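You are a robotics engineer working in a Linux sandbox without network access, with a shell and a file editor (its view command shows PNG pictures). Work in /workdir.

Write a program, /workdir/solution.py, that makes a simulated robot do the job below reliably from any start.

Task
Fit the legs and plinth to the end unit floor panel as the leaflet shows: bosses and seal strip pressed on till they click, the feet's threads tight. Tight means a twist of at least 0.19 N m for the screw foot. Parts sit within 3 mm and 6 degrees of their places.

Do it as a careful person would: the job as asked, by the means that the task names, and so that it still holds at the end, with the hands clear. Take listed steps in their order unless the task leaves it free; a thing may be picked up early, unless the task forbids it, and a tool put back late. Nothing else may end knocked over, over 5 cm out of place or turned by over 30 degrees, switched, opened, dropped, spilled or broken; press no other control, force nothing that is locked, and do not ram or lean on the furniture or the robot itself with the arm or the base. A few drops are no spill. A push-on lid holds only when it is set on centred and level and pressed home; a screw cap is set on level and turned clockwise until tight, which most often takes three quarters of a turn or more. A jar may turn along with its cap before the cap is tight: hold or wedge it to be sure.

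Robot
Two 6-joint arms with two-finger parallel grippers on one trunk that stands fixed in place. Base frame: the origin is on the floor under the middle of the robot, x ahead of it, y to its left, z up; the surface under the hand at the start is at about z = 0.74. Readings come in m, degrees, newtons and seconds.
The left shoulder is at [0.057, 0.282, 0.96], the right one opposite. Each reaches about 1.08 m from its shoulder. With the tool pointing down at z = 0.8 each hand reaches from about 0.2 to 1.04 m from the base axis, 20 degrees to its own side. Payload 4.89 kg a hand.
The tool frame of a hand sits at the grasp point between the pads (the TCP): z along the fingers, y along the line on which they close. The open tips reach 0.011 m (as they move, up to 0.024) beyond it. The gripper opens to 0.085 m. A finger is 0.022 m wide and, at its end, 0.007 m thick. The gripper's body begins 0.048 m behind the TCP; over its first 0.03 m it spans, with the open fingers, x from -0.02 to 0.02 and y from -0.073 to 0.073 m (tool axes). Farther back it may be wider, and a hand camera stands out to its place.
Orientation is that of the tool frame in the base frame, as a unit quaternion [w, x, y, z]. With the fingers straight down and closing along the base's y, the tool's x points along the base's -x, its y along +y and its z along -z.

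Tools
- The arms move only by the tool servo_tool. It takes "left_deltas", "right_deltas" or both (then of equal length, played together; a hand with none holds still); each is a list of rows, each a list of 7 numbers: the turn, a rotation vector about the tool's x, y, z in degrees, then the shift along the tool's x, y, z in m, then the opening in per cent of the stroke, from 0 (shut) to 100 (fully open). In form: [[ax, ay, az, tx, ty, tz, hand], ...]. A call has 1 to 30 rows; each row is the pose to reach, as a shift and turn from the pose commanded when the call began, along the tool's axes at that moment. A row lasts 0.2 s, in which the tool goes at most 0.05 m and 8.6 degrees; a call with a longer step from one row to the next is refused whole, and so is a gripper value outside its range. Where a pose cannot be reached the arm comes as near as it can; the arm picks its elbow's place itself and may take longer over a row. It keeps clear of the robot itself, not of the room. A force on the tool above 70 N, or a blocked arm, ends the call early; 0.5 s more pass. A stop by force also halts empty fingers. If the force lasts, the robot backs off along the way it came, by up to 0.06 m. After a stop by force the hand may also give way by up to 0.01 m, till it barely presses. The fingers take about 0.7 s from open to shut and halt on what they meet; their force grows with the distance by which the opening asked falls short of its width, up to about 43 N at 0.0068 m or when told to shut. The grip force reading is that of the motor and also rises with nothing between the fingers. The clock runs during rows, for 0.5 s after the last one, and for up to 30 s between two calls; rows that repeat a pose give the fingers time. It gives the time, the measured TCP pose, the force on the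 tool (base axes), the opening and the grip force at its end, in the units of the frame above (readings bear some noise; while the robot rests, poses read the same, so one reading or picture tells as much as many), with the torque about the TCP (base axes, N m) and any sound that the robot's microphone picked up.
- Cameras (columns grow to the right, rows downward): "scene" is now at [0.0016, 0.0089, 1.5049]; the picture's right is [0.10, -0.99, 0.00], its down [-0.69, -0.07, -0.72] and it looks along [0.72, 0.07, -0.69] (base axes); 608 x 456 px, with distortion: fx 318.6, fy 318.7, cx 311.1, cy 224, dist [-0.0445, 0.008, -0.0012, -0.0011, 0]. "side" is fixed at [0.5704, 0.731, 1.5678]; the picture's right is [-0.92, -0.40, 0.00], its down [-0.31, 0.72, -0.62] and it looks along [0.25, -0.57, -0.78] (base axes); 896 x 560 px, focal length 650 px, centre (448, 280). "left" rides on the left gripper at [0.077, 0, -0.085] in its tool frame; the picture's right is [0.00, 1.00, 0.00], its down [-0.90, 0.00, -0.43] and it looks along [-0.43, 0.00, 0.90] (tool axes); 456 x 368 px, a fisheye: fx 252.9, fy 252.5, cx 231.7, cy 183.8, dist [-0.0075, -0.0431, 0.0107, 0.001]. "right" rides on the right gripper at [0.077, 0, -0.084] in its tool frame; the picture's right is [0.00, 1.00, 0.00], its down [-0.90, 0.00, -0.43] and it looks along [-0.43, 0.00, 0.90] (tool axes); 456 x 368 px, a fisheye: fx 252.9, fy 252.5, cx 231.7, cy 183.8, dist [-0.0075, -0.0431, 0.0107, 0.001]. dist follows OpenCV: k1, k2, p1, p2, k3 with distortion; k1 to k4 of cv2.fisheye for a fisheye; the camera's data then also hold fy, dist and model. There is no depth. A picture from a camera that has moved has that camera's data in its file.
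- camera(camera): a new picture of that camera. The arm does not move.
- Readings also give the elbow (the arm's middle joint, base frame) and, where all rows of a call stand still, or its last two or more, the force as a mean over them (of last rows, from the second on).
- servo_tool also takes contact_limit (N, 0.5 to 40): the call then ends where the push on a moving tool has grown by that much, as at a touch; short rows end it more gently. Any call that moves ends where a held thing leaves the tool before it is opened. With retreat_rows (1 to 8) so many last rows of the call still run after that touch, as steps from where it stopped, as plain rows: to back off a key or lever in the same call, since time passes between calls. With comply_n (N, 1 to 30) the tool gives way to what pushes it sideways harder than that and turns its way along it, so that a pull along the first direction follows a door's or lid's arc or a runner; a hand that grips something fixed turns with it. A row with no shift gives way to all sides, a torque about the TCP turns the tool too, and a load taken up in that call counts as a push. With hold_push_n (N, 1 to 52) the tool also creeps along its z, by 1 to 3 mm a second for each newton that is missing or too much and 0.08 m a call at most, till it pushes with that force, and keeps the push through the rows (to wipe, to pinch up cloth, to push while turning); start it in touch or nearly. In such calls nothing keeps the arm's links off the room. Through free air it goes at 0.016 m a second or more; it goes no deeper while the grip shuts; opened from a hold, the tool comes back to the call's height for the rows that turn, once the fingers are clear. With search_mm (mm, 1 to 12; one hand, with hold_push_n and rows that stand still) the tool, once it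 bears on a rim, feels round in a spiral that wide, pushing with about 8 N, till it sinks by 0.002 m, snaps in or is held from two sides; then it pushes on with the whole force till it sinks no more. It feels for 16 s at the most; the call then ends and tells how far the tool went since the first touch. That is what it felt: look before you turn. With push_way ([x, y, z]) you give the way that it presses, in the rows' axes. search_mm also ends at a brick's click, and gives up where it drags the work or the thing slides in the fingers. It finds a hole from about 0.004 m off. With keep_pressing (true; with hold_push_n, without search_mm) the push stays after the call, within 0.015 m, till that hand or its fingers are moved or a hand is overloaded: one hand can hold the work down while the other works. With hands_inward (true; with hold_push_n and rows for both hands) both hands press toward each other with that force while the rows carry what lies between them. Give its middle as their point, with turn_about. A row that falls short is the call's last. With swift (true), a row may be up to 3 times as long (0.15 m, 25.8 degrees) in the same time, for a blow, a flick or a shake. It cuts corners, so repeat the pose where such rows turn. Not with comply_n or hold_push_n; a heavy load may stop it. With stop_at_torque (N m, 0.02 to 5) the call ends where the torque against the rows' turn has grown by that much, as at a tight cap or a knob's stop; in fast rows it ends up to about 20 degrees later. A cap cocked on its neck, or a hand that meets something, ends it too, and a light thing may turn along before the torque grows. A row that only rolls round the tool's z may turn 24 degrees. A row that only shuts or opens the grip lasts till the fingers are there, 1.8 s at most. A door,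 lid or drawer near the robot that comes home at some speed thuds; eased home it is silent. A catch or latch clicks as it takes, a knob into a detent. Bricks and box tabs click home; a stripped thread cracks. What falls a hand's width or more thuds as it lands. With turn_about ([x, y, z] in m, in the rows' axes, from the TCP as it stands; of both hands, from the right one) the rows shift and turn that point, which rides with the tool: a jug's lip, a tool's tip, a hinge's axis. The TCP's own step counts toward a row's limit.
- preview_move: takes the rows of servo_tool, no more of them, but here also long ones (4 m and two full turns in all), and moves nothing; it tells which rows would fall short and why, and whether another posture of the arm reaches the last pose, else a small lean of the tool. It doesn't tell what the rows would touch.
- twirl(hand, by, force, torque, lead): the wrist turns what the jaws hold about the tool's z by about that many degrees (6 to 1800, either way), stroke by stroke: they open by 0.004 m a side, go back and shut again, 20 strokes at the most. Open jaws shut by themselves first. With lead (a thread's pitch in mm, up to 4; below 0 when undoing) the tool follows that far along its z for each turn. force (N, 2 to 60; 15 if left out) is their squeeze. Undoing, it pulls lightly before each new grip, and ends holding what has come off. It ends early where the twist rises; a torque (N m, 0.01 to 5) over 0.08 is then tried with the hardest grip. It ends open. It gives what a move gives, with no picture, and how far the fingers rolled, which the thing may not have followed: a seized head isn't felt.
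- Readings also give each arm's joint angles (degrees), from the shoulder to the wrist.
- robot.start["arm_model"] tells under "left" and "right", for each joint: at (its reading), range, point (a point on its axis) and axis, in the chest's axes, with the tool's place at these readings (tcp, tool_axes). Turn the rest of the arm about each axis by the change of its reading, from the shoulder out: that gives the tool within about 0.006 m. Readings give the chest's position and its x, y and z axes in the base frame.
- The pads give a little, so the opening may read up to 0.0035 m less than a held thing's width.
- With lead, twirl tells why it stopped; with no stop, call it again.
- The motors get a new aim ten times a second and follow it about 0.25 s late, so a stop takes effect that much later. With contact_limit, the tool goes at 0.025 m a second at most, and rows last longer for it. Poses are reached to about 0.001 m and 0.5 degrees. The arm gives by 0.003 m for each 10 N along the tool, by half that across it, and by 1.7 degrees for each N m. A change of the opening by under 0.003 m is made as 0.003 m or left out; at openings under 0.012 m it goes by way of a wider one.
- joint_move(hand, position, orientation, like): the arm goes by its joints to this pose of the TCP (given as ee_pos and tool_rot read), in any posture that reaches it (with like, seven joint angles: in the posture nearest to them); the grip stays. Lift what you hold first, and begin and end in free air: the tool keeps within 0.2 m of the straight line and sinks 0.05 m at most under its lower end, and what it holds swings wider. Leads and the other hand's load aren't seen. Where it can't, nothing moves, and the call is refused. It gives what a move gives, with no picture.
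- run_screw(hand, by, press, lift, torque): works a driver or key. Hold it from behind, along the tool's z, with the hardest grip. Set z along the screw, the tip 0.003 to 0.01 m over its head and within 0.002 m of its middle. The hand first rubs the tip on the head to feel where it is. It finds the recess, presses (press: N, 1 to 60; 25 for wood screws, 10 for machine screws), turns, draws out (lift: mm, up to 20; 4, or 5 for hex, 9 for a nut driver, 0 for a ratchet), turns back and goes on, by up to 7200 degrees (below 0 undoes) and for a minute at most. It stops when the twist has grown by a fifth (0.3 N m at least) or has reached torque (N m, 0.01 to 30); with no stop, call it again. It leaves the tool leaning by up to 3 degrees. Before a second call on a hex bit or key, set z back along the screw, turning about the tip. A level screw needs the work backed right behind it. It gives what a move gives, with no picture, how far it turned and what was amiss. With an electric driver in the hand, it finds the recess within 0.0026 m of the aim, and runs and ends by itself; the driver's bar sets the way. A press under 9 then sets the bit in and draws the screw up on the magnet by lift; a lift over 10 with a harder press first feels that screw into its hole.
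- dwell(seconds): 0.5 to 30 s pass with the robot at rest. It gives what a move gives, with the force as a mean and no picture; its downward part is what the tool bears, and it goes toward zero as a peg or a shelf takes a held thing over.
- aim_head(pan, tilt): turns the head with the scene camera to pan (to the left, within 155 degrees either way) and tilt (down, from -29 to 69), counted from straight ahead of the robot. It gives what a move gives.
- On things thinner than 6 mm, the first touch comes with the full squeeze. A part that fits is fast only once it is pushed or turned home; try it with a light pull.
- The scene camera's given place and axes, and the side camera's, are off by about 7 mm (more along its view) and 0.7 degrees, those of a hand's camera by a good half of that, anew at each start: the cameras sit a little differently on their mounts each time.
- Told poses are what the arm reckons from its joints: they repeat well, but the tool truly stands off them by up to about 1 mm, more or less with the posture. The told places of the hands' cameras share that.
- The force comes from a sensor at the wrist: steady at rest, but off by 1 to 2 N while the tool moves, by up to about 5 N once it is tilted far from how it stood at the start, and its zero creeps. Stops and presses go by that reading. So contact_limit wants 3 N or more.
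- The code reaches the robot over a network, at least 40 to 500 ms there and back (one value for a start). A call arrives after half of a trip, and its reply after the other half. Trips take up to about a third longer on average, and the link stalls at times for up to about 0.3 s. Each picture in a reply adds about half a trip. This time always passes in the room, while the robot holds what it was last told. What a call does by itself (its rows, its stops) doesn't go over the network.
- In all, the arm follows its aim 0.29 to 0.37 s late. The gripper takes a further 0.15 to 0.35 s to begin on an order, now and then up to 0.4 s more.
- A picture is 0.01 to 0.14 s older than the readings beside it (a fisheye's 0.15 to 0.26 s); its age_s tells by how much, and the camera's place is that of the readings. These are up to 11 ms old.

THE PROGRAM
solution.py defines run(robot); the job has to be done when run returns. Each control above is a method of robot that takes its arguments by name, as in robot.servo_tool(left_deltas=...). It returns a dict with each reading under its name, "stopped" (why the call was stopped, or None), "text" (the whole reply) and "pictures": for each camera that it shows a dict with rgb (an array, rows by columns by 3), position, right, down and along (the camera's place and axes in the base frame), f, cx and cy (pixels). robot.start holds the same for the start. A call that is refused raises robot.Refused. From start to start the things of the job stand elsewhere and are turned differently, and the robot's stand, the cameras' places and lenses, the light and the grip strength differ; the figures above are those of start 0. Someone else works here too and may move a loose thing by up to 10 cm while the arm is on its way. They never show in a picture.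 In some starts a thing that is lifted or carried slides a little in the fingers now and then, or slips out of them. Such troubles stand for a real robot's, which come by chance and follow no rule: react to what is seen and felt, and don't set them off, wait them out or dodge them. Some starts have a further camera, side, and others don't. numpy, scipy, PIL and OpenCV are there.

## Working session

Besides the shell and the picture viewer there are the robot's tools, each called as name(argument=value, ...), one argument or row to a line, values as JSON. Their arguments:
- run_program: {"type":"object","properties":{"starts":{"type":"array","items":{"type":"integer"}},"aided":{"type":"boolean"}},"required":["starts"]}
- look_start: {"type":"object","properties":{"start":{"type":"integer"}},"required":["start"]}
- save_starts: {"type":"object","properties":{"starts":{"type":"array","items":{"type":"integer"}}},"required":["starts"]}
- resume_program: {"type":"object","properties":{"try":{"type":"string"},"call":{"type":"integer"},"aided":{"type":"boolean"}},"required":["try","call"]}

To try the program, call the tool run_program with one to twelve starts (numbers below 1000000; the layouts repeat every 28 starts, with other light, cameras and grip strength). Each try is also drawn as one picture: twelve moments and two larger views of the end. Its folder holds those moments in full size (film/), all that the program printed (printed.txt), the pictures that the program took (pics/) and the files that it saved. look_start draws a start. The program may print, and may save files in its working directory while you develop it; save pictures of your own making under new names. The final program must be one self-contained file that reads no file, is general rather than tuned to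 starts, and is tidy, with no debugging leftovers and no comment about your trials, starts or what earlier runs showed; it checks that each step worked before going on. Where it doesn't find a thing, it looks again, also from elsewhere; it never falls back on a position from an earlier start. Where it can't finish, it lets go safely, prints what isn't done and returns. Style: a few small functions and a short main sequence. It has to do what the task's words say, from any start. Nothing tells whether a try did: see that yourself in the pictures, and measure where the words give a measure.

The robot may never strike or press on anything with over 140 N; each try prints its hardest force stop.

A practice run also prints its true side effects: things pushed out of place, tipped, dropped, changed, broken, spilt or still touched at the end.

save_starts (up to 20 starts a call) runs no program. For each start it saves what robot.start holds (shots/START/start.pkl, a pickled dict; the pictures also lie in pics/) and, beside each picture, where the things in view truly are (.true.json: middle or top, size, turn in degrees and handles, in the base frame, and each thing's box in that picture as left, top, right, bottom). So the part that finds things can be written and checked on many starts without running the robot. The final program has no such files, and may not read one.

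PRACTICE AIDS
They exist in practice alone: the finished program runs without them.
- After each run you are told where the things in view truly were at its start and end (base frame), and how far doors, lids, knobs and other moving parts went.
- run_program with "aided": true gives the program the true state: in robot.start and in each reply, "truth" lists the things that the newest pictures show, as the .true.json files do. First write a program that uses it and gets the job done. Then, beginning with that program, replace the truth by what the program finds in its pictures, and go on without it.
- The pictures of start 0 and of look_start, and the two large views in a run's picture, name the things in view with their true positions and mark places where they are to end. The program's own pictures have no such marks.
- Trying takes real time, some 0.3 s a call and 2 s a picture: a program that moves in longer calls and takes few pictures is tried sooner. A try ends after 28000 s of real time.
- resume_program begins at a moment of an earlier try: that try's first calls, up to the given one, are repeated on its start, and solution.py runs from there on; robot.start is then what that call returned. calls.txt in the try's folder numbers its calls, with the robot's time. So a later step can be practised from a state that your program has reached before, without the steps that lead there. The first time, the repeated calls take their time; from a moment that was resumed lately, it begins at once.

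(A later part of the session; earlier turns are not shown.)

```bash
cd /workdir && cat src/e_room.py src/f_arm.py src/g_cell.py
```

```text
# ---------------------------------------------------------------- the room

class Room:
    """Solids to keep clear of, and clutter: points that may be taken up by other things.
    Height over the table counts fivefold, as it is known well."""

    def __init__(self, solids, clutter):
        self.solids, self.clutter = solids, clutter
        self.centres = np.array([s.pose[:3, 3] for s in solids])
        self.extents = np.array([np.abs(s.pose[:3, :3]) @ s.half for s in solids])

    def gap(self, points, care=0.08):
        lo, hi = points.min(0) - care, points.max(0) + care
        near = ((self.centres + self.extents > lo) & (self.centres - self.extents < hi)).all(1)
        over_table = 5 * (points[:, 2].min() - TABLE)
        return min(care, over_table, distance(list(itertools.compress(self.solids, near)), points).min())

    def crowding(self, points):
        """A cost for the points that lie in clutter."""
        return np.sqrt(np.isfinite(self.clutter.query(points, distance_upper_bound=VOXEL)[0]).sum())


# ---------------------------------------------------------------- the arms

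UPPER_ARM, FOREARM, INSET, WRIST, TOOL, LINK = 0.425, 0.392, 0.134, 0.1, 0.242, 0.047
LONGEST = UPPER_ARM + FOREARM - 0.006
CRUISE = TABLE + 0.17
BACK_OFF = 0.055
HAND_POINTS = {}


class Trouble(Exception):
    """A step did not work."""


def hand_points(opening):
    key = round(opening / 0.002)
    if key not in HAND_POINTS:
        solids = hand_solids(key * 0.002) + CAMERA_SOLIDS
        points = lattice(solids, 0.011)
        HAND_POINTS[key] = points[distance(solids, points) > -0.002]
    return HAND_POINTS[key]


def eased(count):
    """Shares of the way that start and end gently."""
    t = np.arange(1, count + 1) / count
    return 0.5 * t + 0.5 * t * t * (3 - 2 * t)


class Arm:
    """One arm with its hand and camera. A posture is: the heading of the arm's plane, the reach and height of the
    wrist in that plane, and the wrist's pitch, swing and roll."""

    def __init__(self, robot, name, readings):
        self.robot, self.name, self.readings = robot, name, readings
        self.side = 1 if name == "left" else -1
        self.shoulder = np.array(readings["chest position"]) + robot.start["arm_model"][name]["point"][0]
        self.mount = np.eye(4)
        self.asked = STROKE
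        self.release = None  # while the fingers are round something: the opening that frees them

    @property
    def pose(self):
        T = shift(*self.readings[self.name + "_ee_pos"])
        T[:3, :3] = Rotation.from_quat(np.roll(self.readings[self.name + "_tool_rot"], -1)).as_matrix()
        return T

    @property
    def opening(self):
        return min(self.readings[self.name + "_gripper_width"], STROKE)

    @property
    def force(self):
        return np.array(self.readings[self.name + "_contact_force"])

    @property
    def twist(self):
        return self.readings[self.name + "_torque"][2]

    def posture(self, T):
        z = T[:3, 2]
        w = T[:3, 3] - TOOL * z - self.shoulder
        way = np.arctan2(w[1], w[0]) + self.side * np.arcsin(min(1, INSET / np.hypot(w[0], w[1])))
        ahead, across = np.array([np.cos(way), np.sin(way), 0]), np.array([-np.sin(way), np.cos(way), 0])
        a = unit(np.cross(z, across))
        p = w - WRIST * a
        pitch, roll = np.arctan2(a[2], a @ ahead), np.arctan2(-np.cross(z, a) @ T[:3, 0], -a @ T[:3, 0])
        return np.array([np.degrees(way), p @ ahead, p[2], *np.degrees([pitch, np.arcsin(z @ across), roll])])

    def pose_at(self, q):
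        wrist = shift(*self.shoulder) @ turn(Z, q[0]) @ shift(q[1], -self.side * INSET, q[2]) @ turn(Y, -q[3])
        return wrist @ shift(WRIST) @ turn(X, q[4]) @ DOWN @ turn(Z, q[5]) @ shift(z=TOOL)

    def slack(self, T):
        """How far the pose lies within the arm's reach, in m; below zero it is out of reach."""
        q = self.posture(T)
        return min(LONGEST - np.hypot(q[1], q[2]), q[1] - 0.2, (173 - abs(q[5])) / 500, (65 - abs(q[4])) / 500)

    def link_points(self, T):
        """Points on the axes of the forearm and of the wrist's housings."""
        q = self.posture(T)
        plane = shift(*self.shoulder) @ turn(Z, q[0])
        span = min(np.hypot(q[1], q[2]), LONGEST)
        rise = np.arctan2(q[2], q[1]) + np.arccos((UPPER_ARM ** 2 + span ** 2 - FOREARM ** 2) / (2 * UPPER_ARM * span))
        elbow, end, cap, p = apply(plane, [[UPPER_ARM * np.cos(rise), 0, UPPER_ARM * np.sin(rise)], [q[1], 0, q[2]],
                                           [q[1], self.side * 0.02, q[2]], [q[1], -self.side * INSET, q[2]]])
        w = T[:3, 3] - TOOL * T[:3, 2]
        links = [(elbow, end, 12), (cap, p, 6), (p - 0.3 * (w - p), w, 5), (w - 0.03 * T[:3, 2], w + 0.05 * T[:3, 2], 3)]
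        return np.vstack([np.linspace(*link) for link in links])

    def solids(self, T, opening):
        links = [rod(LINK, z - LINK, z + LINK, x, y) for x, y, z in self.link_points(T)]
        return links + placed(T, hand_solids(opening) + CAMERA_SOLIDS)

    def clearance(self, T, opening, room, load=None):
        """The least gap between the room and the arm, its hand and the points of its load (tool frame)."""
        points = hand_points(opening) if load is None else np.vstack([hand_points(opening), load])
        return min(room.gap(apply(T, points)), room.gap(self.link_points(T)) - LINK)

    def call(self, control, **arguments):
        try:
            reply = getattr(self.robot, control)(**arguments)
        except self.robot.Refused as refusal:
            raise Trouble("the robot refused: %s" % refusal)
        self.readings.update(reply)
        return reply

    def play(self, poses, opening=None, **options):
        """Runs through poses, a row each, with the fingers at an opening (m)."""
        self.asked = self.asked if opening is None else float(np.clip(opening, 0, STROKE))
        while True:
            first = as_vector(inv(self.pose) @ poses[0])
            if np.linalg.norm(first[:3]) > 0.049 or np.linalg.norm(first[3:]) > 8.5:
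                poses = self.straight(poses[0], 0.04) + poses[1:]
            rows = []
            for T in poses[:30]:
                v = as_vector(inv(self.pose) @ T)
                if np.linalg.norm(v[3:]) > 170:
                    break
                rows.append([*map(float, v[3:]), *map(float, v[:3]), 100 * self.asked / STROKE])
            reply = self.call("servo_tool", **{self.name + "_deltas": rows}, **options)
            poses = poses[len(rows):]
            if not poses or reply["stopped"]:
                return reply

    def straight(self, goal, step=0.02):
        start = self.pose
        v = as_vector(inv(start) @ goal)
        count = int(1.3 * max(np.linalg.norm(v[:3]) / step, np.linalg.norm(v[3:]) / 6)) + 1
        return [start @ nudge(v * t) for t in eased(count)]

    def line(self, goal, opening=None, step=0.02, **options):
        return self.play(self.straight(goal, step), opening, **options)

    def fingers(self, opening):
        return self.play([self.pose], opening)

    def press(self, force, poses, **options):
        """Runs through poses while pushing straight down."""
        return self.play(poses, hold_push_n=force, push_way=list(map(float, -self.pose[2, :3])), **options)

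    def close_in(self, goal, opening):
        """The last of the way to a grip."""
        self.release = opening
        self.line(goal @ shift(z=-0.8 * BACK_OFF), opening)
        self.line(goal, contact_limit=8)
        if np.linalg.norm(self.pose[:3, 3] - goal[:3, 3]) > 0.005:
            raise Trouble("the %s hand met something on its way in" % self.name)

    def withdraw(self):
        if self.release is not None:
            self.fingers(self.release)
            self.line(self.pose @ shift(z=-BACK_OFF))
            self.release = None

    def sweep(self, postures):
        """Poses along a chain of postures, spaced as rows."""
        chain = np.vstack([np.linspace(a, b, 12, endpoint=False) for a, b in zip(postures, postures[1:])] + [postures[-1]])
        poses = [self.pose_at(q) for q in chain]
        steps = np.array([as_vector(inv(a) @ b) for a, b in zip(poses, poses[1:])])
        time = np.r_[0, np.cumsum(np.maximum(np.linalg.norm(steps[:, :3], axis=1) / 0.047,
                                             np.linalg.norm(steps[:, 3:], axis=1) / 8.1) + 1e-6)]
        marks = time[-1] * eased(int(1.27 * time[-1]) + 1)
        return [self.pose_at([np.interp(t, time, column) for column in chain.T]) for t in marks]

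    def route(self, goal, opening, room, load=None):
        """Rows that lead to the goal clear of the room: directly, or by way of raised postures."""
        ends = [self.posture(self.pose), self.posture(goal)]
        gaps = [self.clearance(T, opening, room, load) for T in (self.pose, goal)]

        def raised(q, height, back):
            height = max(q[2], min(q[2] + height, 0.45))
            return np.r_[q[0], min(q[1] - back, np.sqrt(max(LONGEST, np.hypot(*q[1:3])) ** 2 - height ** 2)), height, q[3:]]

        def clear(T):
            away = [T[:3, 3] - end[:3, 3] for end in (self.pose, goal)]
            wanted = min([0.02] + [0.7 * gap - 0.001 + 0.15 * np.linalg.norm(d) for gap, d in zip(gaps, away)])
            high = T[2, 3] > CRUISE or any(d[2] > np.hypot(d[0], d[1]) - 0.03 for d in away)
            return high and self.clearance(T, opening, room, load) > wanted

        lifts = sorted(itertools.product((0, 0.05, 0.1, 0.17, 0.25), (0, 0.05, 0.1, 0.17, 0.25), (0, 0.06, 0.15)),
                       key=lambda c: c[0] + c[1] + 4 * c[2])
        for first, last, back in lifts:
            poses = self.sweep([ends[0], raised(ends[0], first, back), raised(ends[1], last, back), ends[1]])
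            halfway = (a @ nudge(as_vector(inv(a) @ b) / 2) for a, b in zip([self.pose] + poses, poses))
            if all(map(clear, itertools.chain(poses, halfway))):
                return poses
        raise Trouble("no clear way for the %s arm" % self.name)

    def travel(self, goal, room, opening=None, load=None):
        for _ in range(2):
            width = self.opening if opening is None else max(opening, self.opening)
            stopped = self.play(self.route(goal, width, room, load), opening)["stopped"]
            if load is not None or "left the tool" not in (stopped or ""):
                break
        if np.linalg.norm(self.pose[:3, 3] - goal[:3, 3]) > 0.01:
            raise Trouble("the %s arm was stopped: %s" % (self.name, stopped))

    def look(self):
        self.call("dwell", seconds=0.5)
        picture = self.robot.camera(camera=self.name)["pictures"][self.name]
        return View(picture, self.mount, placed(self.pose, hand_solids(self.opening)))


def aimed(eye, target, way=None):
    """The tool pose that puts the hand's camera at the eye, with the target in the free part of its picture."""
    along = unit(np.asarray(target, float) - eye)
    way = heading(along) if way is None else way
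    right = unit(np.cross(turn(Z, way)[:3, 0] + 0.5 * Z, along))
    camera = shift(*eye)
    camera[:3, :3] = np.column_stack([right, np.cross(along, right), along])
    return camera @ turn(X, -8) @ inv(CAMERA)


# ---------------------------------------------------------------- the workplace

SEEN = 0.45
UNKNOWN_FURNITURE = [box(0.52, 1.5, -1, 1, 0.6, 0.895), box(1.1, 1.5, -1, 1, 0.6, 1.02)]
# For the left hand: its camera's place, the spot that it looks at, and its heading; y counts from the panel.
OUTLOOKS = [((0.58, 0.29, 1.1), (0.72, 0.27), 0), ((0.8, 0.27, 1.08), (0.88, 0.2), -30),
            ((0.94, 0.17, 1.06), (0.93, 0.16), -130), ((0.72, 0.2, 1.02), (0.78, 0.03), -75),
            ((0.68, -0.03, 1.02), (0.8, 0.1), 45)]


def furniture(board):
    """What stands fixed around the board's stand: a higher bench on the left, and the leaflets behind."""
    at = shift(*board[:2, 3], TABLE)
    leaflets = placed(shift(0.053) @ turn(Y, 30), [box(0, 0.05, 0.05, 0.49, 0, 0.31)]) + placed(
        shift(0.04) @ turn(Y, 20), [box(0, 0.1, -0.8, 0.05, 0, 0.2)]) + [box(0.085, 0.4, -0.8, 0.05, 0, 0.28)]
    bench = [box(-0.46, 0.5, 0.52, 1.2, -0.1, 0.14), box(-0.14, 0.5, 0.59, 1.2, 0.14, 0.19), box(0.17, 0.5, 0.52, 1.2, 0.14, 0.35)]
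    return placed(at, leaflets + bench)


class Cell:
    """The arms, and what is known of the things on the table."""

    def __init__(self, robot):
        self.readings = dict(robot.start)
        self.arms = [Arm(robot, name, self.readings) for name in ("left", "right")]
        self.parts, self.clutter, self.hold = [], cKDTree(np.zeros((1, 3))), None
        self.furniture = UNKNOWN_FURNITURE

    def all(self, shape):
        return [part for part in self.parts if part.shape is shape]

    @property
    def panel(self):
        return self.all(PANEL)[0]

    @property
    def board(self):
        return self.all(BOARD)[0]

    def others(self, *ignored):
        return solids_of(part for part in self.parts if part not in ignored)

    def room(self, *ignored):
        return Room(self.furniture + self.others(*ignored), self.clutter)

    def other(self, arm):
        return self.arms[self.arms[0] is arm]

    def travel(self, arm, goal, opening=None):
        """Moves a hand, with what it holds, clear of all else."""
        other, hold = self.other(arm), self.hold if self.hold and self.hold.arm is arm else None
        solids = self.furniture + self.others(hold and hold.part) + other.solids(other.pose, other.opening)
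        arm.travel(goal, Room(solids, self.clutter), opening, hold and apply(hold.offset, hold.part.shape.points))

    def rest(self, arm):
        goal = shift(0.45, arm.side * 0.42, 1.05) @ DOWN
        if np.linalg.norm(arm.pose[:3, 3] - goal[:3, 3]) > 0.02:
            self.travel(arm, goal)

    def look_from(self, arm, eye, target, way):
        """A picture from about there, in a list; the list is empty if the hand cannot get there."""
        goal = aimed(np.array(eye), (*target, TABLE + 0.02), way)
        for _ in range(30):
            if arm.slack(goal) < 0.003:
                goal = shift(*0.01 * unit(arm.shoulder - goal[:3, 3])[:2]) @ goal
        self.rest(self.other(arm))
        try:
            self.travel(arm, goal, STROKE)
        except Trouble:
            return []
        return [arm.look()]

    def move_panel(self, pose):
        change = pose @ inv(self.panel.pose)
        for part in self.parts:
            if part.fitted or part is self.panel:
                part.pose = change @ part.pose


def find_panel(cell, views):
    """Finds the panel, or follows it if it has been moved."""
    if cell.parts:
        pose, score = settle(PANEL, cell.panel.pose, views, cell.others(cell.panel))
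        log("panel still there? %.2f" % score, mm(inv(cell.panel.pose) @ pose))
        if score > SEEN:
            return cell.move_panel(pose)
    found = discover(Volume(views, (0.6, -0.35), (1.0, 0.45)), {PANEL: 1}, [], True, 0.25)
    if not found:
        raise Trouble("the floor panel was not found")
    if any(part.fitted for part in cell.parts):
        ways = (found[0].pose, found[0].pose @ turn(Z, 180))
        cell.move_panel(max(ways, key=lambda pose: pose[:3, 0] @ cell.panel.pose[:3, 0]))
    else:
        cell.parts[:1] = found


def find_parts(cell, views):
    """Keeps the loose parts that are still where they were, and searches for the others."""
    for part in cell.parts[1:]:
        if not part.fitted:
            part.pose, score = settle(part.shape, part.pose, best_views(views, part.pose, part.shape, 4), cell.others(part))
            log("  still there?", part.shape.name, "%.2f" % score)
            if score < SEEN:
                cell.parts.remove(part)
    y = cell.panel.pose[1, 3]
    volume = Volume(views, (0.595, y - 0.5), (1.03, y + 0.44))
    for usual, least in ((True, SEEN), (False, 0.33)):
        for group in ([BOARD], [TUBE, FOOT, BOSS, RING], [STRIP, GRILLE]):
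            wanted = {shape: KIT[shape] - len(cell.all(shape)) for shape in group}
            found = discover(volume, wanted, cell.parts, usual, least)
            log("  found", usual, [(p.shape.name, round(p.score, 2), p.pose[:3, 3].round(3).tolist(), round(tilt(p.pose))) for p in found])
            cell.parts += found
    cell.clutter = volume.clutter()


def survey(cell, aside=0.0):
    """Looks the table over with both hands, from places shifted by aside, and finds the parts."""
    views = {arm: cell.look_from(arm, (0.64 + aside, 0.15 * arm.side, 1.14), (0.78, 0.15 * arm.side), 0)
             for arm in cell.arms[::-1]}
    find_panel(cell, sum(views.values(), []))
    y = cell.panel.pose[1, 3]
    for arm in cell.arms:
        for (ex, ey, ez), (x, across), way in OUTLOOKS:
            eye = ex + aside, y + (ey + aside) * arm.side, ez
            views[arm] += cell.look_from(arm, eye, (x, y + across * arm.side), way * arm.side)
        if not any(part.fitted for part in cell.parts):
            arm.mount, cell.panel.pose, _ = calibrate(views[arm], cell.panel.pose)
            for view in views[arm]:
                view.mount = arm.mount
    views = sum(views.values(), [])
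    cell.move_panel(settle(PANEL, cell.panel.pose, views, cell.others(cell.panel))[0])
    find_parts(cell, views)
    if cell.all(BOARD) and cell.furniture is UNKNOWN_FURNITURE:
        cell.furniture = furniture(cell.board.pose)
```

```bash
cd /workdir && cat src/h_plan.py src/i_skills.py src/j_steps.py
```

```text
# ---------------------------------------------------------------- choosing grips

# pose: the tool in the part's frame; width: of the part there; spare: how much wider the fingers come in
Grip = namedtuple("Grip", "pose width spare cost")
Move = namedtuple("Move", "cost arm part grip start goal")

ORDER = [BOSS, TUBE, RING, BOARD, GRILLE, STRIP, FOOT]
# How far a part is lifted off its place, and how far it goes down into its seat.
LIFT = {BOSS: 0.03, TUBE: 0.04, FOOT: 0.035, RING: 0.03, BOARD: 0.035, GRILLE: 0.03, STRIP: 0.03}
ENTRY = {BOSS: 0.011, TUBE: 0.028, FOOT: 0.02, RING: 0.101, BOARD: 0.017, GRILLE: 0.05, STRIP: 0.009}
LEANS = (0, -10, 10, -20, 20, -30, 30, -40, 40, -50, 50, 60)


def seats(shape):
    """Where the parts of a kind belong, in the panel's frame; for a foot, where its thread begins to bite."""
    heights = {BOSS: 0, TUBE: 0.005, RING: 0.032, FOOT: 0.115}
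    if shape in heights:
        return [shift(x, y, heights[shape]) for x, y in LEGS[:KIT[shape]]]
    return [shift(0.0902, 0, {BOARD: 0, GRILLE: 0.09, STRIP: 0.132}[shape])]


def pinches(width, low, top, leans=LEANS, spare=0.018, at=np.eye(4), cost=0.0):
    """Grips across y that reach down to the height low; what the pads cover below top is centred on the z axis."""
    tip = tip_reach(width)
    for lean in leans:
        tool = DOWN @ turn(Y, lean)
        pad = apply(tool, lattice([box(-0.011, 0.011, 0, 0, tip - 0.037, tip)], 0.002))
        rise = low - pad[:, 2].min()
        pose = at @ shift(-pad[pad[:, 2] + rise < top, 0].mean(), 0, rise) @ tool
        yield Grip(pose, width, spare, cost + (lean / 30) ** 2 + 0.3 * (lean > 0))


def grips(shape):
    if shape is BOSS:
        return [*pinches(0.0414, 0.008, 0.0315, LEANS[:-1])]
    if shape is TUBE:
        return [*pinches(0.0326, 0.1, 0.13)]
    if shape is FOOT:
        return [*pinches(0.0554, 0.028, 0.0415)]
    if shape is RING:
        # Well leant, so that the tube passes the palm; with the camera on top, which then looks down the tube.
        ends = [grip for way in (90, -90)
                for grip in pinches(0.0655, 0.0015, 0.011, (40, 45, 50), 0.014, shift(0.012) @ turn(Z, way))]
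        return ends + [grip for way in (0, 30, -30) for half in (0, 180)
                       for grip in pinches(0.041, 0.0015, 0.0125, (0, -20, 20, 45), 0.014, turn(Z, way + half), 0.5)]
    if shape is GRILLE:
        return [grip for y in (0, 0.025, -0.025)
                for grip in pinches(0.022, 0.02, 0.04, LEANS[:-1], 0.022, shift(y=y) @ turn(Z, 90), abs(y) * 40)]
    if shape is STRIP:
        return [grip for y in (0, 0.03, -0.03, 0.06, -0.06)
                for grip in pinches(0.021, 0.0015, 0.012, LEANS[:-3], at=shift(y=y) @ turn(Z, 90), cost=abs(y) * 15)]
    # The board is held from inside its notch by opening the fingers, or by its faces under the notch.
    inside = [Grip(shift(-0.006, 0, 0.14) @ turn(Z, half) @ DOWN @ turn(Y, sign * lean) @ shift(z=0.018), 0.062, -0.008,
                   lean / 30 + half / 100) for half, sign in ((0, -1), (180, 1)) for lean in range(20, 50, 5)]
    return inside + [grip for way in (90, -90) for grip in pinches(0.016, 0.065, 0.09, (0, 10), at=turn(Z, way))]


def alike(shape, pose):
    """The poses that look and fit the same."""
    return [pose @ turn(Z, way) for way in range(0, 360, shape.period or 15)]


def takes(part):
    """(cost, pose): how a part may be taken. The light grille tips over a little to suit the fingers."""
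    about = shift(z=0.03)
    tips = (0, 10, -10, 20, -20, 30, -30) if part.shape is GRILLE else (0,)
    return [(abs(tip) / 6, pose @ about @ turn(Y, tip) @ inv(about)) for pose in alike(part.shape, part.pose) for tip in tips]


def stance(arm, grip, poses, top, room, limit):
    """The cheapest (cost, pose) at which the arm can take or leave a part, and raise it to the height top."""
    ranked = []
    for cost, pose in poses:
        tool = pose @ grip.pose
        stops = [tool, shift(z=top - pose[2, 3]) @ tool, tool @ shift(z=-BACK_OFF)]
        slack = min(arm.slack(T) for T in stops)
        if slack > 0.002:
            q = arm.posture(tool)
            ranked.append((cost + 0.5 * (q[5] / 180) ** 2 + (q[4] / 90) ** 2 + 30 * max(0, 0.02 - slack), pose, stops))
    best, opening = (limit, None), min(grip.width + grip.spare, STROKE)
    for cost, pose, stops in sorted(ranked, key=lambda entry: entry[0]):
        gap = 1.0
        for T in stops:
            if gap > 0.002 and cost + 200 * max(0, 0.012 - gap) < best[0]:
                gap = min(gap, arm.clearance(T, opening, room))
        cost += 200 * max(0, 0.012 - gap)
        if gap > 0.002 and cost < best[0]:
            cost += room.crowding(apply(stops[0], hand_points(opening)))
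            best = (cost, pose) if cost < best[0] else best
    return best


def best_move(arms, part, goals, entry, room, limit=20.0):
    """The cheapest way to bring the part to one of the goals (cost, pose) with a single grip, or None."""
    best, top = None, min(pose[2, 3] for _, pose in goals) + entry + 0.012
    for grip, arm in itertools.product(sorted(grips(part.shape), key=lambda g: g.cost), arms):
        first, start = stance(arm, grip, takes(part), part.pose[2, 3] + LIFT[part.shape], room, limit - grip.cost)
        if start is not None:
            last, goal = stance(arm, grip, goals, top, room, limit - grip.cost - first)
            if goal is not None:
                limit = grip.cost + first + last
                best = Move(limit, arm, part, grip, start, goal)
    return best


def fitting_move(cell, part, seat, start=None, limit=20.0):
    """The best move to the seat, from where the part is or from start, once the earlier steps are done."""
    earlier = ORDER[:ORDER.index(part.shape)]
    done = [Part(shape, cell.panel.pose @ place) for shape in earlier for place in seats(shape)]
    rest = [other for other in cell.parts if other is not part and other.shape not in earlier]
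    room = Room(cell.furniture + solids_of(done + rest), cell.clutter)
    there = part if start is None else Part(part.shape, start)
    goals = [(0, pose) for pose in alike(part.shape, cell.panel.pose @ seat)]
    return best_move(cell.arms, there, goals, ENTRY[part.shape], room, limit)


def stopovers(cell, part):
    """Poses in which a part can wait for a better grip: on the panel, or turned where it lies."""
    shape, panel = part.shape, cell.panel.pose
    if shape is BOARD:
        return [panel @ seats(BOARD)[0] @ turn(Z, 180)]
    ways = {GRILLE: (0, 25, -25), RING: (90, -90, 60, -60, 120, -120)}.get(shape, (0,))
    spots = [panel @ shift(x, 0, -shape.points[:, 2].min()) @ turn(Z, way) for x in (-0.014, -0.065, 0.014, 0.06) for way in ways]
    if shape in (RING, GRILLE):
        here = shift(*part.middle[:2], TABLE)
        spots += [here @ turn(Z, way) @ shift(*-shape.middle[:2]) for way in range(0, shape.period, 30)]
    room = cell.room(part)
    return [spot for spot in spots if distance(room.solids, apply(shift(z=0.005) @ spot, shape.points)).min() > 0.004]


def stopover_move(cell, part, seat, limit):
    """The first of two moves by way of a stopover, with the cost of both; None if that is over the limit."""
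    best, room = None, cell.room(part)
    for spot in stopovers(cell, part):
        crowding = room.crowding(apply(spot, part.shape.points)) if spot[2, 3] < TABLE + 0.01 else 0
        second = fitting_move(cell, part, seat, spot, limit - crowding)
        goals = [(crowding, pose) for pose in alike(part.shape, spot)]
        first = second and best_move(cell.arms, part, goals, 0.02, room, limit - second.cost)
        if first:
            limit = first.cost + second.cost
            best = first._replace(cost=limit)
    return best


# ---------------------------------------------------------------- taking, carrying and letting go

class Hold:
    """A part in a hand: offset is its pose in the tool's frame, home where it was taken from."""

    def __init__(self, move, tool):
        self.arm, self.part, self.grip = move.arm, move.part, move.grip
        self.home = tool @ inv(move.grip.pose)
        self.clear_height = self.home[2, 3] + LIFT[move.part.shape]
        x, _, z = (inv(self.arm.pose) @ tool)[:3, 3]
        self.offset = shift(x, 0, z) @ inv(move.grip.pose)

    @property
    def pose(self):
        return self.arm.pose @ self.offset

    @property
    def firm(self):
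        return abs(self.arm.opening - self.grip.width) < 0.005

    def check(self):
        if not self.firm:
            raise Trouble("the %s is not in the fingers" % self.part.shape.name)

    def move(self, pose, **options):
        self.arm.line(pose @ inv(self.offset), **options)
        self.check()

    def push(self, force, rows=8):
        """Presses straight down; tells whether something clicked."""
        text = self.arm.press(force, [self.arm.pose] * rows)["text"]
        return any(line.startswith("heard") and ("snap" in line or "click" in line) for line in text.splitlines())

    def height(self, goal):
        return self.pose[2, 3] - goal[2, 3]


def grasp(cell, move):
    """Takes hold of a part, with a last look at it on the way."""
    arm, part, grip = move.arm, move.part, move.grip
    tool = move.start @ grip.pose
    cell.rest(cell.other(arm))
    cell.travel(arm, tool @ shift(z=-BACK_OFF), grip.width + grip.spare)
    view = arm.look()
    pose, score = settle(part.shape, part.pose, [view], cell.others(part))
    log("k%d" % keep("hover", view, parts=dump(cell), index=cell.parts.index(part), pose=pose), "reach", part.shape.name, arm.name, "cost %.1f lean %d score %.2f" % (move.cost, 180 - tilt(tool), score), "moved", mm(shift(*-part.pose[:3, 3]) @ pose @ inv(part.pose) @ shift(*part.pose[:3, 3])), "at", 1000 * pose[:3, 3], true_of(cell, part.shape, pose))
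    if score < 0.3:
        raise Trouble("the %s is not where it was" % part.shape.name)
    tool, part.pose = pose @ inv(part.pose) @ tool, pose
    arm.close_in(tool, grip.width + grip.spare)
    arm.fingers(STROKE if grip.spare < 0 else 0)
    hold = cell.hold = Hold(move, tool)
    log("  width", arm.opening, "off", 1000 * as_vector(inv(tool) @ arm.pose)[:3], arm.force)
    hold.check()
    return hold


def pick(cell, move):
    hold = grasp(cell, move)
    hold.move(shift(z=LIFT[move.part.shape]) @ hold.pose, step=0.01)
    return hold


def inspect(cell, hold):
    """Takes a picture and finds how the part really sits in the fingers."""
    view, shape, tool = hold.arm.look(), hold.part.shape, hold.arm.pose
    hold.check()
    spread = [0.004, 0.0005, 0.0001, 1, 5, 1]
    pose, score = fit(shape, hold.pose, [view], spread, tool, (8, 6, 4, 3, 2, 2))
    log("  k%d held %.2f" % (keep("held", view, parts=dump(cell), index=cell.parts.index(hold.part), nominal=hold.pose, pose=pose, tool=tool), score), mm(inv(tool) @ pose @ inv(hold.pose) @ tool), true_of(cell, shape, pose))
    hold.offset = inv(tool) @ pose
    return view


def carry(cell, hold, pose):
    cell.travel(hold.arm, pose @ inv(hold.offset))
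    hold.check()
    return inspect(cell, hold)


def let_go(cell, hold, pose):
    hold.part.pose, cell.hold = pose, None
    hold.arm.withdraw()


def set_down(cell, hold, pose):
    carry(cell, hold, shift(z=LIFT[hold.part.shape]) @ pose)
    hold.move(shift(z=LIFT[hold.part.shape] - 0.004) @ pose)
    hold.move(shift(z=-0.005) @ pose, contact_limit=4)
    log("  set down at", 1000 * hold.height(pose), hold.arm.force)
    let_go(cell, hold, pose)


def park(cell, move):
    set_down(cell, pick(cell, move), move.goal)


# ---------------------------------------------------------------- fitting a part

PLINTH = (BOARD, GRILLE, STRIP)
# The pushes (N) that send a part home; bosses and the strip take the next one until they click.
PUSHES = {BOSS: (30, 38), TUBE: (15,), RING: (), BOARD: (), GRILLE: (6,), STRIP: (20, 28, 36), FOOT: (5,)}


def sight_assembly(cell, views):
    """Corrects the place of the panel, with all that is fitted to it."""
    panel, hold = cell.panel.pose, cell.hold
    legs = [part for part in cell.parts if part.fitted and part.shape not in PLINTH]
    whole = Shape("assembly", PANEL.solids + placed(inv(panel), solids_of(legs)), None, PANEL.marks, step=0.004)
    others = cell.others(cell.panel, *legs, hold and hold.part)
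    pose, score = fit(whole, panel, views, [0.003, 0.003, 0.0005, 0.1, 0.1, 1], others=others)
    log("  k%d assembly %.2f" % (keep("assembly", views[0], parts=dump(cell), pose=pose), score), mm(inv(panel) @ pose), true_of(cell, PANEL, pose))
    if score < 0.25:
        raise Trouble("the floor panel is not where it was")
    cell.move_panel(pose)


def sight_board(cell, views):
    """Corrects the place of the board, which stands loosely on its pegs, and of what is fitted to it."""
    riders = [part for part in cell.parts if part.shape in PLINTH and part.fitted]
    others = cell.others(cell.board, *cell.all(GRILLE), cell.hold and cell.hold.part)
    start = align(BOARD, cell.panel.pose @ seats(BOARD)[0], views, others)
    pose, score = fit(BOARD, start, views, [0.003, 0.003, 0.001, 0.3, 0.05, 1], reaches=(6, 5, 4, 3, 3, 2, 2), others=others)
    log("  k%s board %.2f" % ([keep("board", v, parts=dump(cell), pose=pose) for v in views], score), mm(inv(cell.panel.pose) @ pose), true_of(cell, BOARD, pose))
    if score < 0.3:
        raise Trouble("the plinth board is not where it was")
    change = pose @ inv(cell.board.pose)
    for part in riders:
        part.pose = change @ part.pose


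def line_up(cell, hold, seat):
    """Brings the part over its seat and looks at both; returns the pose in which it belongs."""
    shape, views = hold.part.shape, []
    onto_board = shape in (GRILLE, STRIP)
    for aside in (0.026, -0.026) if onto_board else (0,):
        over = cell.panel.pose @ shift(aside, 0, ENTRY[shape] + 0.014) @ seat
        if hold.arm.slack(over @ inv(hold.offset)) > -0.005:
            views.append(carry(cell, hold, over))
            views[-1].blockers += placed(hold.pose, shape.solids)
    if not views:
        raise Trouble("the place of the %s is out of reach" % shape.name)
    sight_assembly(cell, views)
    if not onto_board:
        return cell.panel.pose @ seat
    sight_board(cell, views)
    return cell.board.pose @ inv(seats(BOARD)[0]) @ seat


def aims(hold, goal):
    """The goal, then poses a little aside of it, the likeliest first."""
    shape = hold.part.shape
    step = 0.002 if shape is BOARD else 0.001
    across = unit(hold.arm.pose[:3, 1] * [1, 1, 0])
    cells = itertools.product([0] if shape is STRIP else range(-4, 5), range(-3, 4))
    for a, b in sorted(cells, key=lambda c: np.hypot(c[0], 1.3 * c[1]))[:25]:
        yield shift(*step * (a * np.cross(across, Z) + b * across)) @ goal


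def lower(hold, aim):
    """Lowers the part till it touches, and eases it past catches; tells whether it went in."""
    shape = hold.part.shape
    for _ in range(4):
        hold.move(shift(z=-0.006) @ aim, contact_limit=7 if shape is BOARD else 5)
        stuck = hold.height(aim)
        log("    touch", 1000 * (hold.pose - aim)[:3, 3], hold.arm.force)
        if stuck < min(ENTRY[shape] - 0.004, 0.008):
            return True
        if shape in PLINTH and stuck > ENTRY[shape] - 0.005:
            return False
        hold.push(5, 3)
        if hold.height(aim) > stuck - 0.001:
            return False
    return False


def enter(hold, goal):
    above = shift(z=ENTRY[hold.part.shape] + 0.005)
    hold.move(shift(z=0.004) @ above @ goal)
    hold.clear_height = hold.pose[2, 3] + 0.005
    for aim in aims(hold, goal):
        log("   aim", 1000 * (aim - goal)[:2, 3])
        hold.move(above @ aim)
        if lower(hold, aim):
            return
        hold.move(shift(z=-hold.height(above @ aim)) @ hold.pose)
    raise Trouble("the %s does not go in" % hold.part.shape.name)


def press_home(hold, goal):
    shape = hold.part.shape
    clicked = any(hold.push(force) for force in PUSHES[shape])
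    log("   home", clicked, 1000 * (hold.pose - goal)[:3, 3], hold.arm.force)
    if PUSHES[shape]:
        hold.push(1, 4)
    if shape in (BOSS, STRIP) and not clicked:
        raise Trouble("the %s did not click" % shape.name)


def choose(cell, shape, seat, dear=20.0):
    """The best move of a loose part to the seat. Where there is none, or it is too dear, one is set down anew first."""
    loose = [part for part in cell.all(shape) if not part.fitted]
    if not loose:
        raise Trouble("no loose %s was found" % shape.name)
    best = first = None
    for part in loose:
        best = fitting_move(cell, part, seat, limit=best.cost if best else 20) or best
    if not best or best.cost > dear:
        for part in loose:
            first = stopover_move(cell, part, seat, first.cost if first else best.cost - 1 if best else 20) or first
    if first:
        park(cell, first)
        best = fitting_move(cell, first.part, seat)
    if not best:
        raise Trouble("no hand can bring a %s to its place" % shape.name)
    return best


def fit_part(cell, shape, seat):
    move = choose(cell, shape, seat)
    seat = inv(cell.panel.pose) @ move.goal
    hold = pick(cell, move)
    goal = line_up(cell, hold, seat)
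    enter(hold, goal)
    press_home(hold, goal)
    let_go(cell, hold, goal)
    move.part.fitted = True
    log("  after", after(cell, move.part, move.arm))


def centre_board(cell):
    """Looks at the plinth, and slides it along to its place by the strip if it has strayed."""
    for _ in range(3):
        x, y = cell.board.pose[:2, 3]
        arm = cell.arms[int(y < 0)]
        views = sum((cell.look_from(arm, (x - 0.13, y + side, 1.06), (x - 0.02, y + side), 0) for side in (0.08, -0.08)), [])
        if not views:
            raise Trouble("the plinth cannot be seen")
        sight_assembly(cell, views)
        sight_board(cell, views)
        panel, strip = cell.panel.pose, cell.all(STRIP)[0]
        astray = (inv(panel) @ cell.board.pose)[1, 3]
        if abs(astray) < 0.0015:
            return
        back = shift(*-astray * panel[:3, 1])
        move = best_move(cell.arms, strip, [(0, pose) for pose in alike(STRIP, strip.pose)], 0, cell.room(strip))
        if not move:
            raise Trouble("the plinth cannot be reached")
        hold = grasp(cell, move)
        hold.move(back @ hold.pose)
        let_go(cell, hold, strip.pose)
    raise Trouble("the plinth does not stay in its place")
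```

```bash
cd /workdir && cat src/k_feet.py src/l_main.py main1.py dev_head.py build.sh show.sh kv.py
```

```text
# ---------------------------------------------------------------- screwing the feet in

PITCH, THREAD, TIGHT = 0.004, 0.0125, 0.35
DISC, DISC_OPEN, TUBE_OPEN = 0.0554, 0.067, 0.0415
NOTCH = 8


def sweep(arm, foot, room, enough=40):
    """The longest run of tool poses, clockwise by NOTCH degrees, through which the arm can turn a foot."""
    best = []
    for grip in pinches(DISC, 0.032, 0.0415, (0, -15, -30, -45, -55)):
        poses = [foot @ turn(Z, -way) @ grip.pose for way in range(0, 360, NOTCH)]
        free = [min(arm.slack(S) for S in (T, shift(z=THREAD) @ T @ shift(z=-BACK_OFF))) > 0.002
                and arm.clearance(T, DISC_OPEN, room) > 0.002 for T in poses]
        for ok, run in itertools.groupby(zip(free * 2, poses * 2), lambda pair: pair[0]):
            best = max(best, [T for _, T in run][:len(poses)] if ok else [], key=len)
        if len(best) >= enough:
            break
    return best


def tube_holds(cell, tube):
    """The arms and tool poses that can hold a tube from the side, those with the most room first."""
    room, found = cell.room(tube), []
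    for arm, lean, height, way in itertools.product(cell.arms, (-75, -67, -60, -52, -45, 60, 70), (0.075, 0.09), range(0, 360, 4)):
        T = tube.pose @ turn(Z, way) @ shift(z=height) @ DOWN @ turn(Y, lean) @ shift(z=-0.0135)
        gap = slack = min(arm.slack(T), arm.slack(T @ shift(z=-BACK_OFF)))
        for back in (0, 0.025, BACK_OFF):
            if gap > 0.002:
                gap = min(gap, arm.clearance(T @ shift(z=-back), TUBE_OPEN, room))
        if gap > 0.002:
            found.append((min(gap, 0.01) + 0.03 * min(slack, 0.06) - 1e-5 * lean, arm, T))
    return [entry[1:] for entry in sorted(found, key=lambda entry: -entry[0])]


def two_hands(cell, tube, foot):
    """The arm that holds the tube, its pose, and the poses through which the other arm turns the foot."""
    for arm, T in tube_holds(cell, tube)[:60]:
        holding = [solid._replace(half=solid.half + 0.006) for solid in arm.solids(T, TUBE_OPEN)]
        poses = sweep(cell.other(arm), foot.pose, Room(cell.furniture + cell.others(foot) + holding, cell.clutter), 6)
        if len(poses) >= 4:
            log("  holder", arm.name, "lean %d heading %d gap %.1f" % (180 - tilt(T), heading(T[:3, 2]), 1000 * arm.clearance(T, TUBE_OPEN, cell.room(tube))), "turner lean %d n %d" % (180 - tilt(poses[0]), len(poses)))
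            return arm, T, poses[max(0, len(poses) // 2 - 3):][:6]
    raise Trouble("the hands cannot both get at a leg")


def reach_leg(cell, arm, tool, opening):
    """Brings the fingers round a leg; returns by how much a look on the way corrected the leg's place."""
    before = cell.panel.pose
    cell.travel(arm, tool @ shift(z=-BACK_OFF), opening)
    sight_assembly(cell, [arm.look()])
    change = cell.panel.pose @ inv(before)
    arm.close_in(change @ tool, opening)
    return change


def stroke(arm, poses, push, torque):
    """Grips the foot, turns it through the poses and lets go. Returns how far it sank, and whether it came tight."""
    arm.fingers(0)
    if abs(arm.opening - DISC) > 0.004:
        raise Trouble("the screw foot is not in the fingers")
    top = arm.pose[2, 3]
    stopped = arm.press(push, poses, stop_at_torque=torque)["stopped"]
    log("    turned", len(poses), "sank %.1f" % (1000 * (top - arm.pose[2, 3])), arm.force, arm.twist)
    arm.press(1, [arm.pose] * 3)
    sank = top - arm.pose[2, 3]
    arm.fingers(DISC_OPEN)
    return sank, "torque" in (stopped or "")


def go_back(arm, poses, first):
    """Takes the open hand back along the poses."""
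    here = min(range(first, len(poses)), key=lambda i: np.linalg.norm(poses[i] - arm.pose))
    arm.play(poses[first:here + 1][::-1])


def run_down(cell, foot, seat):
    """Turns a foot down its thread with one hand; a push keeps the tube from turning along."""
    end = cell.panel.pose @ shift(z=-THREAD) @ seat
    arm, poses = max(((arm, sweep(arm, end, cell.room(foot))) for arm in cell.arms), key=lambda pair: len(pair[1]))
    log("  run down", arm.name, len(poses), "lean %d" % (180 - tilt(poses[0])) if poses else "")
    if len(poses) < 4:
        raise Trouble("no hand can turn a foot")
    left = foot.pose[2, 3] - end[2, 3]
    cell.rest(cell.other(arm))
    change = reach_leg(cell, arm, shift(z=left) @ poses[0], DISC_OPEN)
    for _ in range(20):
        run = [change @ shift(z=left) @ T for T in poses]
        first = max(0, len(run) - int(left / PITCH * 360 / NOTCH) - 6)
        go_back(arm, run, first)
        run = run[first + 1:]
        sank, tight = stroke(arm, run, 22, TIGHT)
        left = max(0, left - sank)
        foot.pose = cell.panel.pose @ shift(z=left - THREAD) @ seat
        log("    left %.1f" % (1000 * left), true_leg(cell, arm, foot))
        if tight or left < 0.001 or sank < 0.3 * PITCH * len(run) * NOTCH / 360:
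            break
    arm.withdraw()


# ---------------------------------------------------------------- the job

def clear_hands(cell):
    """Puts back what a hand still holds, and draws both hands out."""
    hold = cell.hold
    if hold and hold.firm and not hold.part.fitted:
        try:
            clear = max(hold.pose[2, 3], hold.clear_height)
            hold.move(shift(z=clear - hold.pose[2, 3]) @ hold.pose, step=0.01)
            set_down(cell, hold, hold.home)
        except Trouble as trouble:
            print("While putting back:", trouble)
    cell.hold = None
    for arm in sorted(cell.arms, key=lambda arm: -arm.pose[2, 3]):
        arm.withdraw()


def attempt(cell, step, *arguments):
    """Does a step. If it fails, the hands are cleared, the table is looked over anew, and it is tried again."""
    for aside in (None, 0.02, -0.02, 0, 0.04):
        try:
            if aside is not None:
                clear_hands(cell)
                survey(cell, aside)
            return step(cell, *arguments)
        except Trouble as trouble:
            print("Trouble:", trouble)
            last = trouble
    raise last


def find_kit(cell):
    if not cell.parts:
        survey(cell)
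    for shape, count in KIT.items():
        if len(cell.all(shape)) < count:
            raise Trouble("a %s was not found" % shape.name)
def run(robot):
    cell, resumed = restore(robot)
    attempt(cell, find_kit); save(cell, 'survey')
    for shape in ORDER:
        if shape is TUBE and not any(p.fitted for p in cell.all(TUBE)):
            for flat in (STRIP, GRILLE):
                attempt(cell, choose, flat, seats(flat)[0], 5)
        if shape is FOOT and not any(p.fitted for p in cell.all(FOOT)):
            attempt(cell, centre_board); save(cell, 'centred')
        for seat in seats(shape)[sum(p.fitted for p in cell.all(shape)):1 if shape is FOOT else 4]:
            attempt(cell, fit_part, shape, seat)
        save(cell, shape.name)
    foot = [p for p in cell.all(FOOT) if p.fitted][0]
    run_down(cell, foot, seats(FOOT)[0]); save(cell, 'run down')
import pickle, os, time, base64
np.set_printoptions(suppress=True, precision=4, linewidth=200)
def log(*a):
    print(*['[%s]' % ' '.join('%.1f' % v for v in x) if isinstance(x, np.ndarray) else '%.4f' % x if isinstance(x, float) else x for x in a], flush=True)
class Dev:
    def __init__(s, robot, n=0): s.robot, s.n, s.start, s.Refused, s.last = robot, n, robot.start, robot.Refused, robot.start; s.truth = robot.start.get('truth') or []
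    def __getattr__(s, k):
        def f(**a):
            r = getattr(s.robot, k)(**a); s.n += 1; s.last = r
            extra = [l for l in r['text'].split('\n') if not l.startswith(('time_s', 'left_', 'right_', 'chest', 'head pan', 'stopped')) and 'joints allow' not in l and l.strip()]
            if k != 'camera' and (extra and k != 'dwell' or r['stopped'] and 'changed by as much' not in r['stopped'] or set(a) - {'left_deltas', 'right_deltas', 'seconds', 'contact_limit', 'hold_push_n', 'push_way'}):
                print('    #%d %.0fs %s' % (s.n, r['time_s'], k), {x: (np.round(y, 2).tolist()) for x, y in a.items() if not x.endswith('deltas') and x != 'hand'}, (r['stopped'] or '').replace('the force on the tool changed by as much as was asked; the commanded pose now lies on the row'+chr(39)+'s line, as far along as the tool got', 'TOUCH'), ' / '.join(extra)[:400], flush=True)
            if k == 'camera': s.pic = r['pictures'][a['camera']]; s.truth = r.get('truth') or []
            return r
        return f
SHAPES = {s.name: s for s in KIT}
def save(cell, label):
    dev = cell.arms[0].robot
    st = dict(n=dev.n, parts=[{**vars(p), 'shape': p.shape.name} for p in cell.parts], furniture=[tuple(s) for s in cell.furniture], clutter=cell.clutter,
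              arms=[(a.mount, a.asked) for a in cell.arms], model=dev.start['arm_model'], readings={k: v for k, v in cell.readings.items() if k not in ('pictures', 'truth')})
    pickle.dump(st, open('state_%d.pkl' % dev.n, 'wb')); print('== saved', label, 'call', dev.n, 't', cell.readings['time_s'], flush=True)
def restore(robot):
    if 'STATE' not in globals(): return Cell(Dev(robot)), False
    st = pickle.loads(base64.b64decode(STATE)); dev = Dev(robot, st['n'])
    dev.start = {**st['readings'], **robot.start, 'arm_model': st['model']}
    cell = Cell(dev); cell.furniture = [Solid(*s) for s in st['furniture']]; cell.clutter = st['clutter'] or cell.clutter
    for d in st['parts']:
        p = Part(SHAPES[d['shape']], d['pose']); vars(p).update({k: v for k, v in d.items() if k != 'shape'}); cell.parts.append(p)
    for a, (m, asked) in zip(cell.arms, st['arms']): a.mount, a.asked = m, asked
    return cell, True
def mm(T): return as_vector(T)*[1e3,1e3,1e3,1,1,1]
def truth(cell, *names):
    for t in cell.arms[0].robot.last.get('truth') or []:
        if any(n in t['name'] for n in names) and np.linalg.norm(np.array(t['centre'])[:2]-cell.panel.pose[:2,3])<0.17: print('      true', t['name'], t['centre'], 'yaw', t['yaw'], 'tilt', t['tilt'])

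def keep(kind, view, **data):
    """dev: store a picture with what was believed about it"""
    global KEPT
    KEPT = globals().get('KEPT', 0) + 1
    lens = {k: v for k, v in view.lens.items() if k != 'rgb'}
    png = cv2.imencode('.png', np.asarray(view.lens['rgb'])[:, :, ::-1])[1].tobytes()
    pickle.dump(dict(kind=kind, lens=lens, png=png, mount=view.mount, blockers=[tuple(b) for b in view.blockers], **data), open('k%03d_%s.pkl' % (KEPT, kind), 'wb'))
    return KEPT
def dump(cell): return [(p.shape.name, p.pose.copy(), p.fitted) for p in cell.parts]
TRUE_NAMES = {PANEL: 'floor panel', BOSS: 'boss', TUBE: 'tube', FOOT: 'foot', RING: 'ring', BOARD: 'board', GRILLE: 'grille', STRIP: 'strip'}
def true_of(cell, shape, pose):
    """dev: true centre minus believed centre (mm), yaw error, true tilt"""
    c = apply(pose, (shape.points.min(0) + shape.points.max(0)) / 2)
    ts = [t for t in cell.arms[0].robot.truth if TRUE_NAMES[shape] in t['name']]
    if not ts: return ''
    t = min(ts, key=lambda t: np.linalg.norm(t['centre'] - c)); d = 1000 * (t['centre'] - c)
    if np.linalg.norm(d) > 40: return '| true none'
    return '| true %s %s tilt %d/%d' % (d.round(1), 'yaw %.0f' % ((t['yaw'] + 90 - heading(pose[:3, 0]) + 90) % 180 - 90) if shape.period else '', t['tilt'], tilt(pose))
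def true_leg(cell, arm, foot):
    arm.robot.camera(camera=arm.name)
    return [(t['name'][-4:], (1000 * (t['centre'] - foot.pose[:3, 3])).round(1).tolist(), t['yaw'], t['tilt']) for t in arm.robot.truth if np.linalg.norm(np.array(t['centre'])[:2] - foot.pose[:2, 3]) < 0.02]
def after(cell, part, arm):
    v = arm.look(); p, s = fit(part.shape, part.pose, [v], [.002, .002, .002, 1, 1, 4], others=cell.others(part))
    return 'k%d %.2f %s %s t=%.0f' % (keep('after', v, parts=dump(cell), index=cell.parts.index(part), pose=p), s, mm(inv(part.pose) @ p).round(1), true_of(cell, part.shape, part.pose), cell.readings['time_s'])
#!/bin/bash
# build.sh [extra.py [state.pkl]] : development build
cd /workdir; cat src/[a-z]_*.py dev_head.py $1 > solution.py
if [ -n "$2" ]; then echo "STATE = '$(base64 -w0 $2)'" >> solution.py; fi
python3 -c "import ast;ast.parse(open('solution.py').read())"
#!/bin/bash
grep -v "still there\|found True \[\]\|found False \[\]\|^  File\|^    [a-z_.]*(\|^    [a-z]* = \|^    ~\|^  width\|^   aim \[-\?0.0 -\?0.0" runs/$1/printed.txt | sed 's/  */ /g; s/np.float64//g; s/-0\.0\([] ]\)/0\1/g; s/\([[ ]\)0\.0\([] ]\)/\10\2/g; s/\([[ ]\)0\.0\([] ]\)/\10\2/g' | cut -c1-${2:-170}
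from off import *
ims=[]
for f in sys.argv[1:]:
    d=loadk(glob.glob('runs/%s/k%03d_*.pkl'%(f.split(':')[0],int(f.split(':')[1])))[0]); sh=d['part'].shape if d['part'] else BOARD if d['kind']=='board' else PANEL
    ims.append(overlay(d['view'],[(sh,d['pose'])],scale=1.5,crop=False))
while len(ims)%2: ims.append(ims[0]*0)
cv2.imwrite('v/a.png',np.vstack([np.hstack(ims[i:i+2]) for i in range(0,len(ims),2)]))
```

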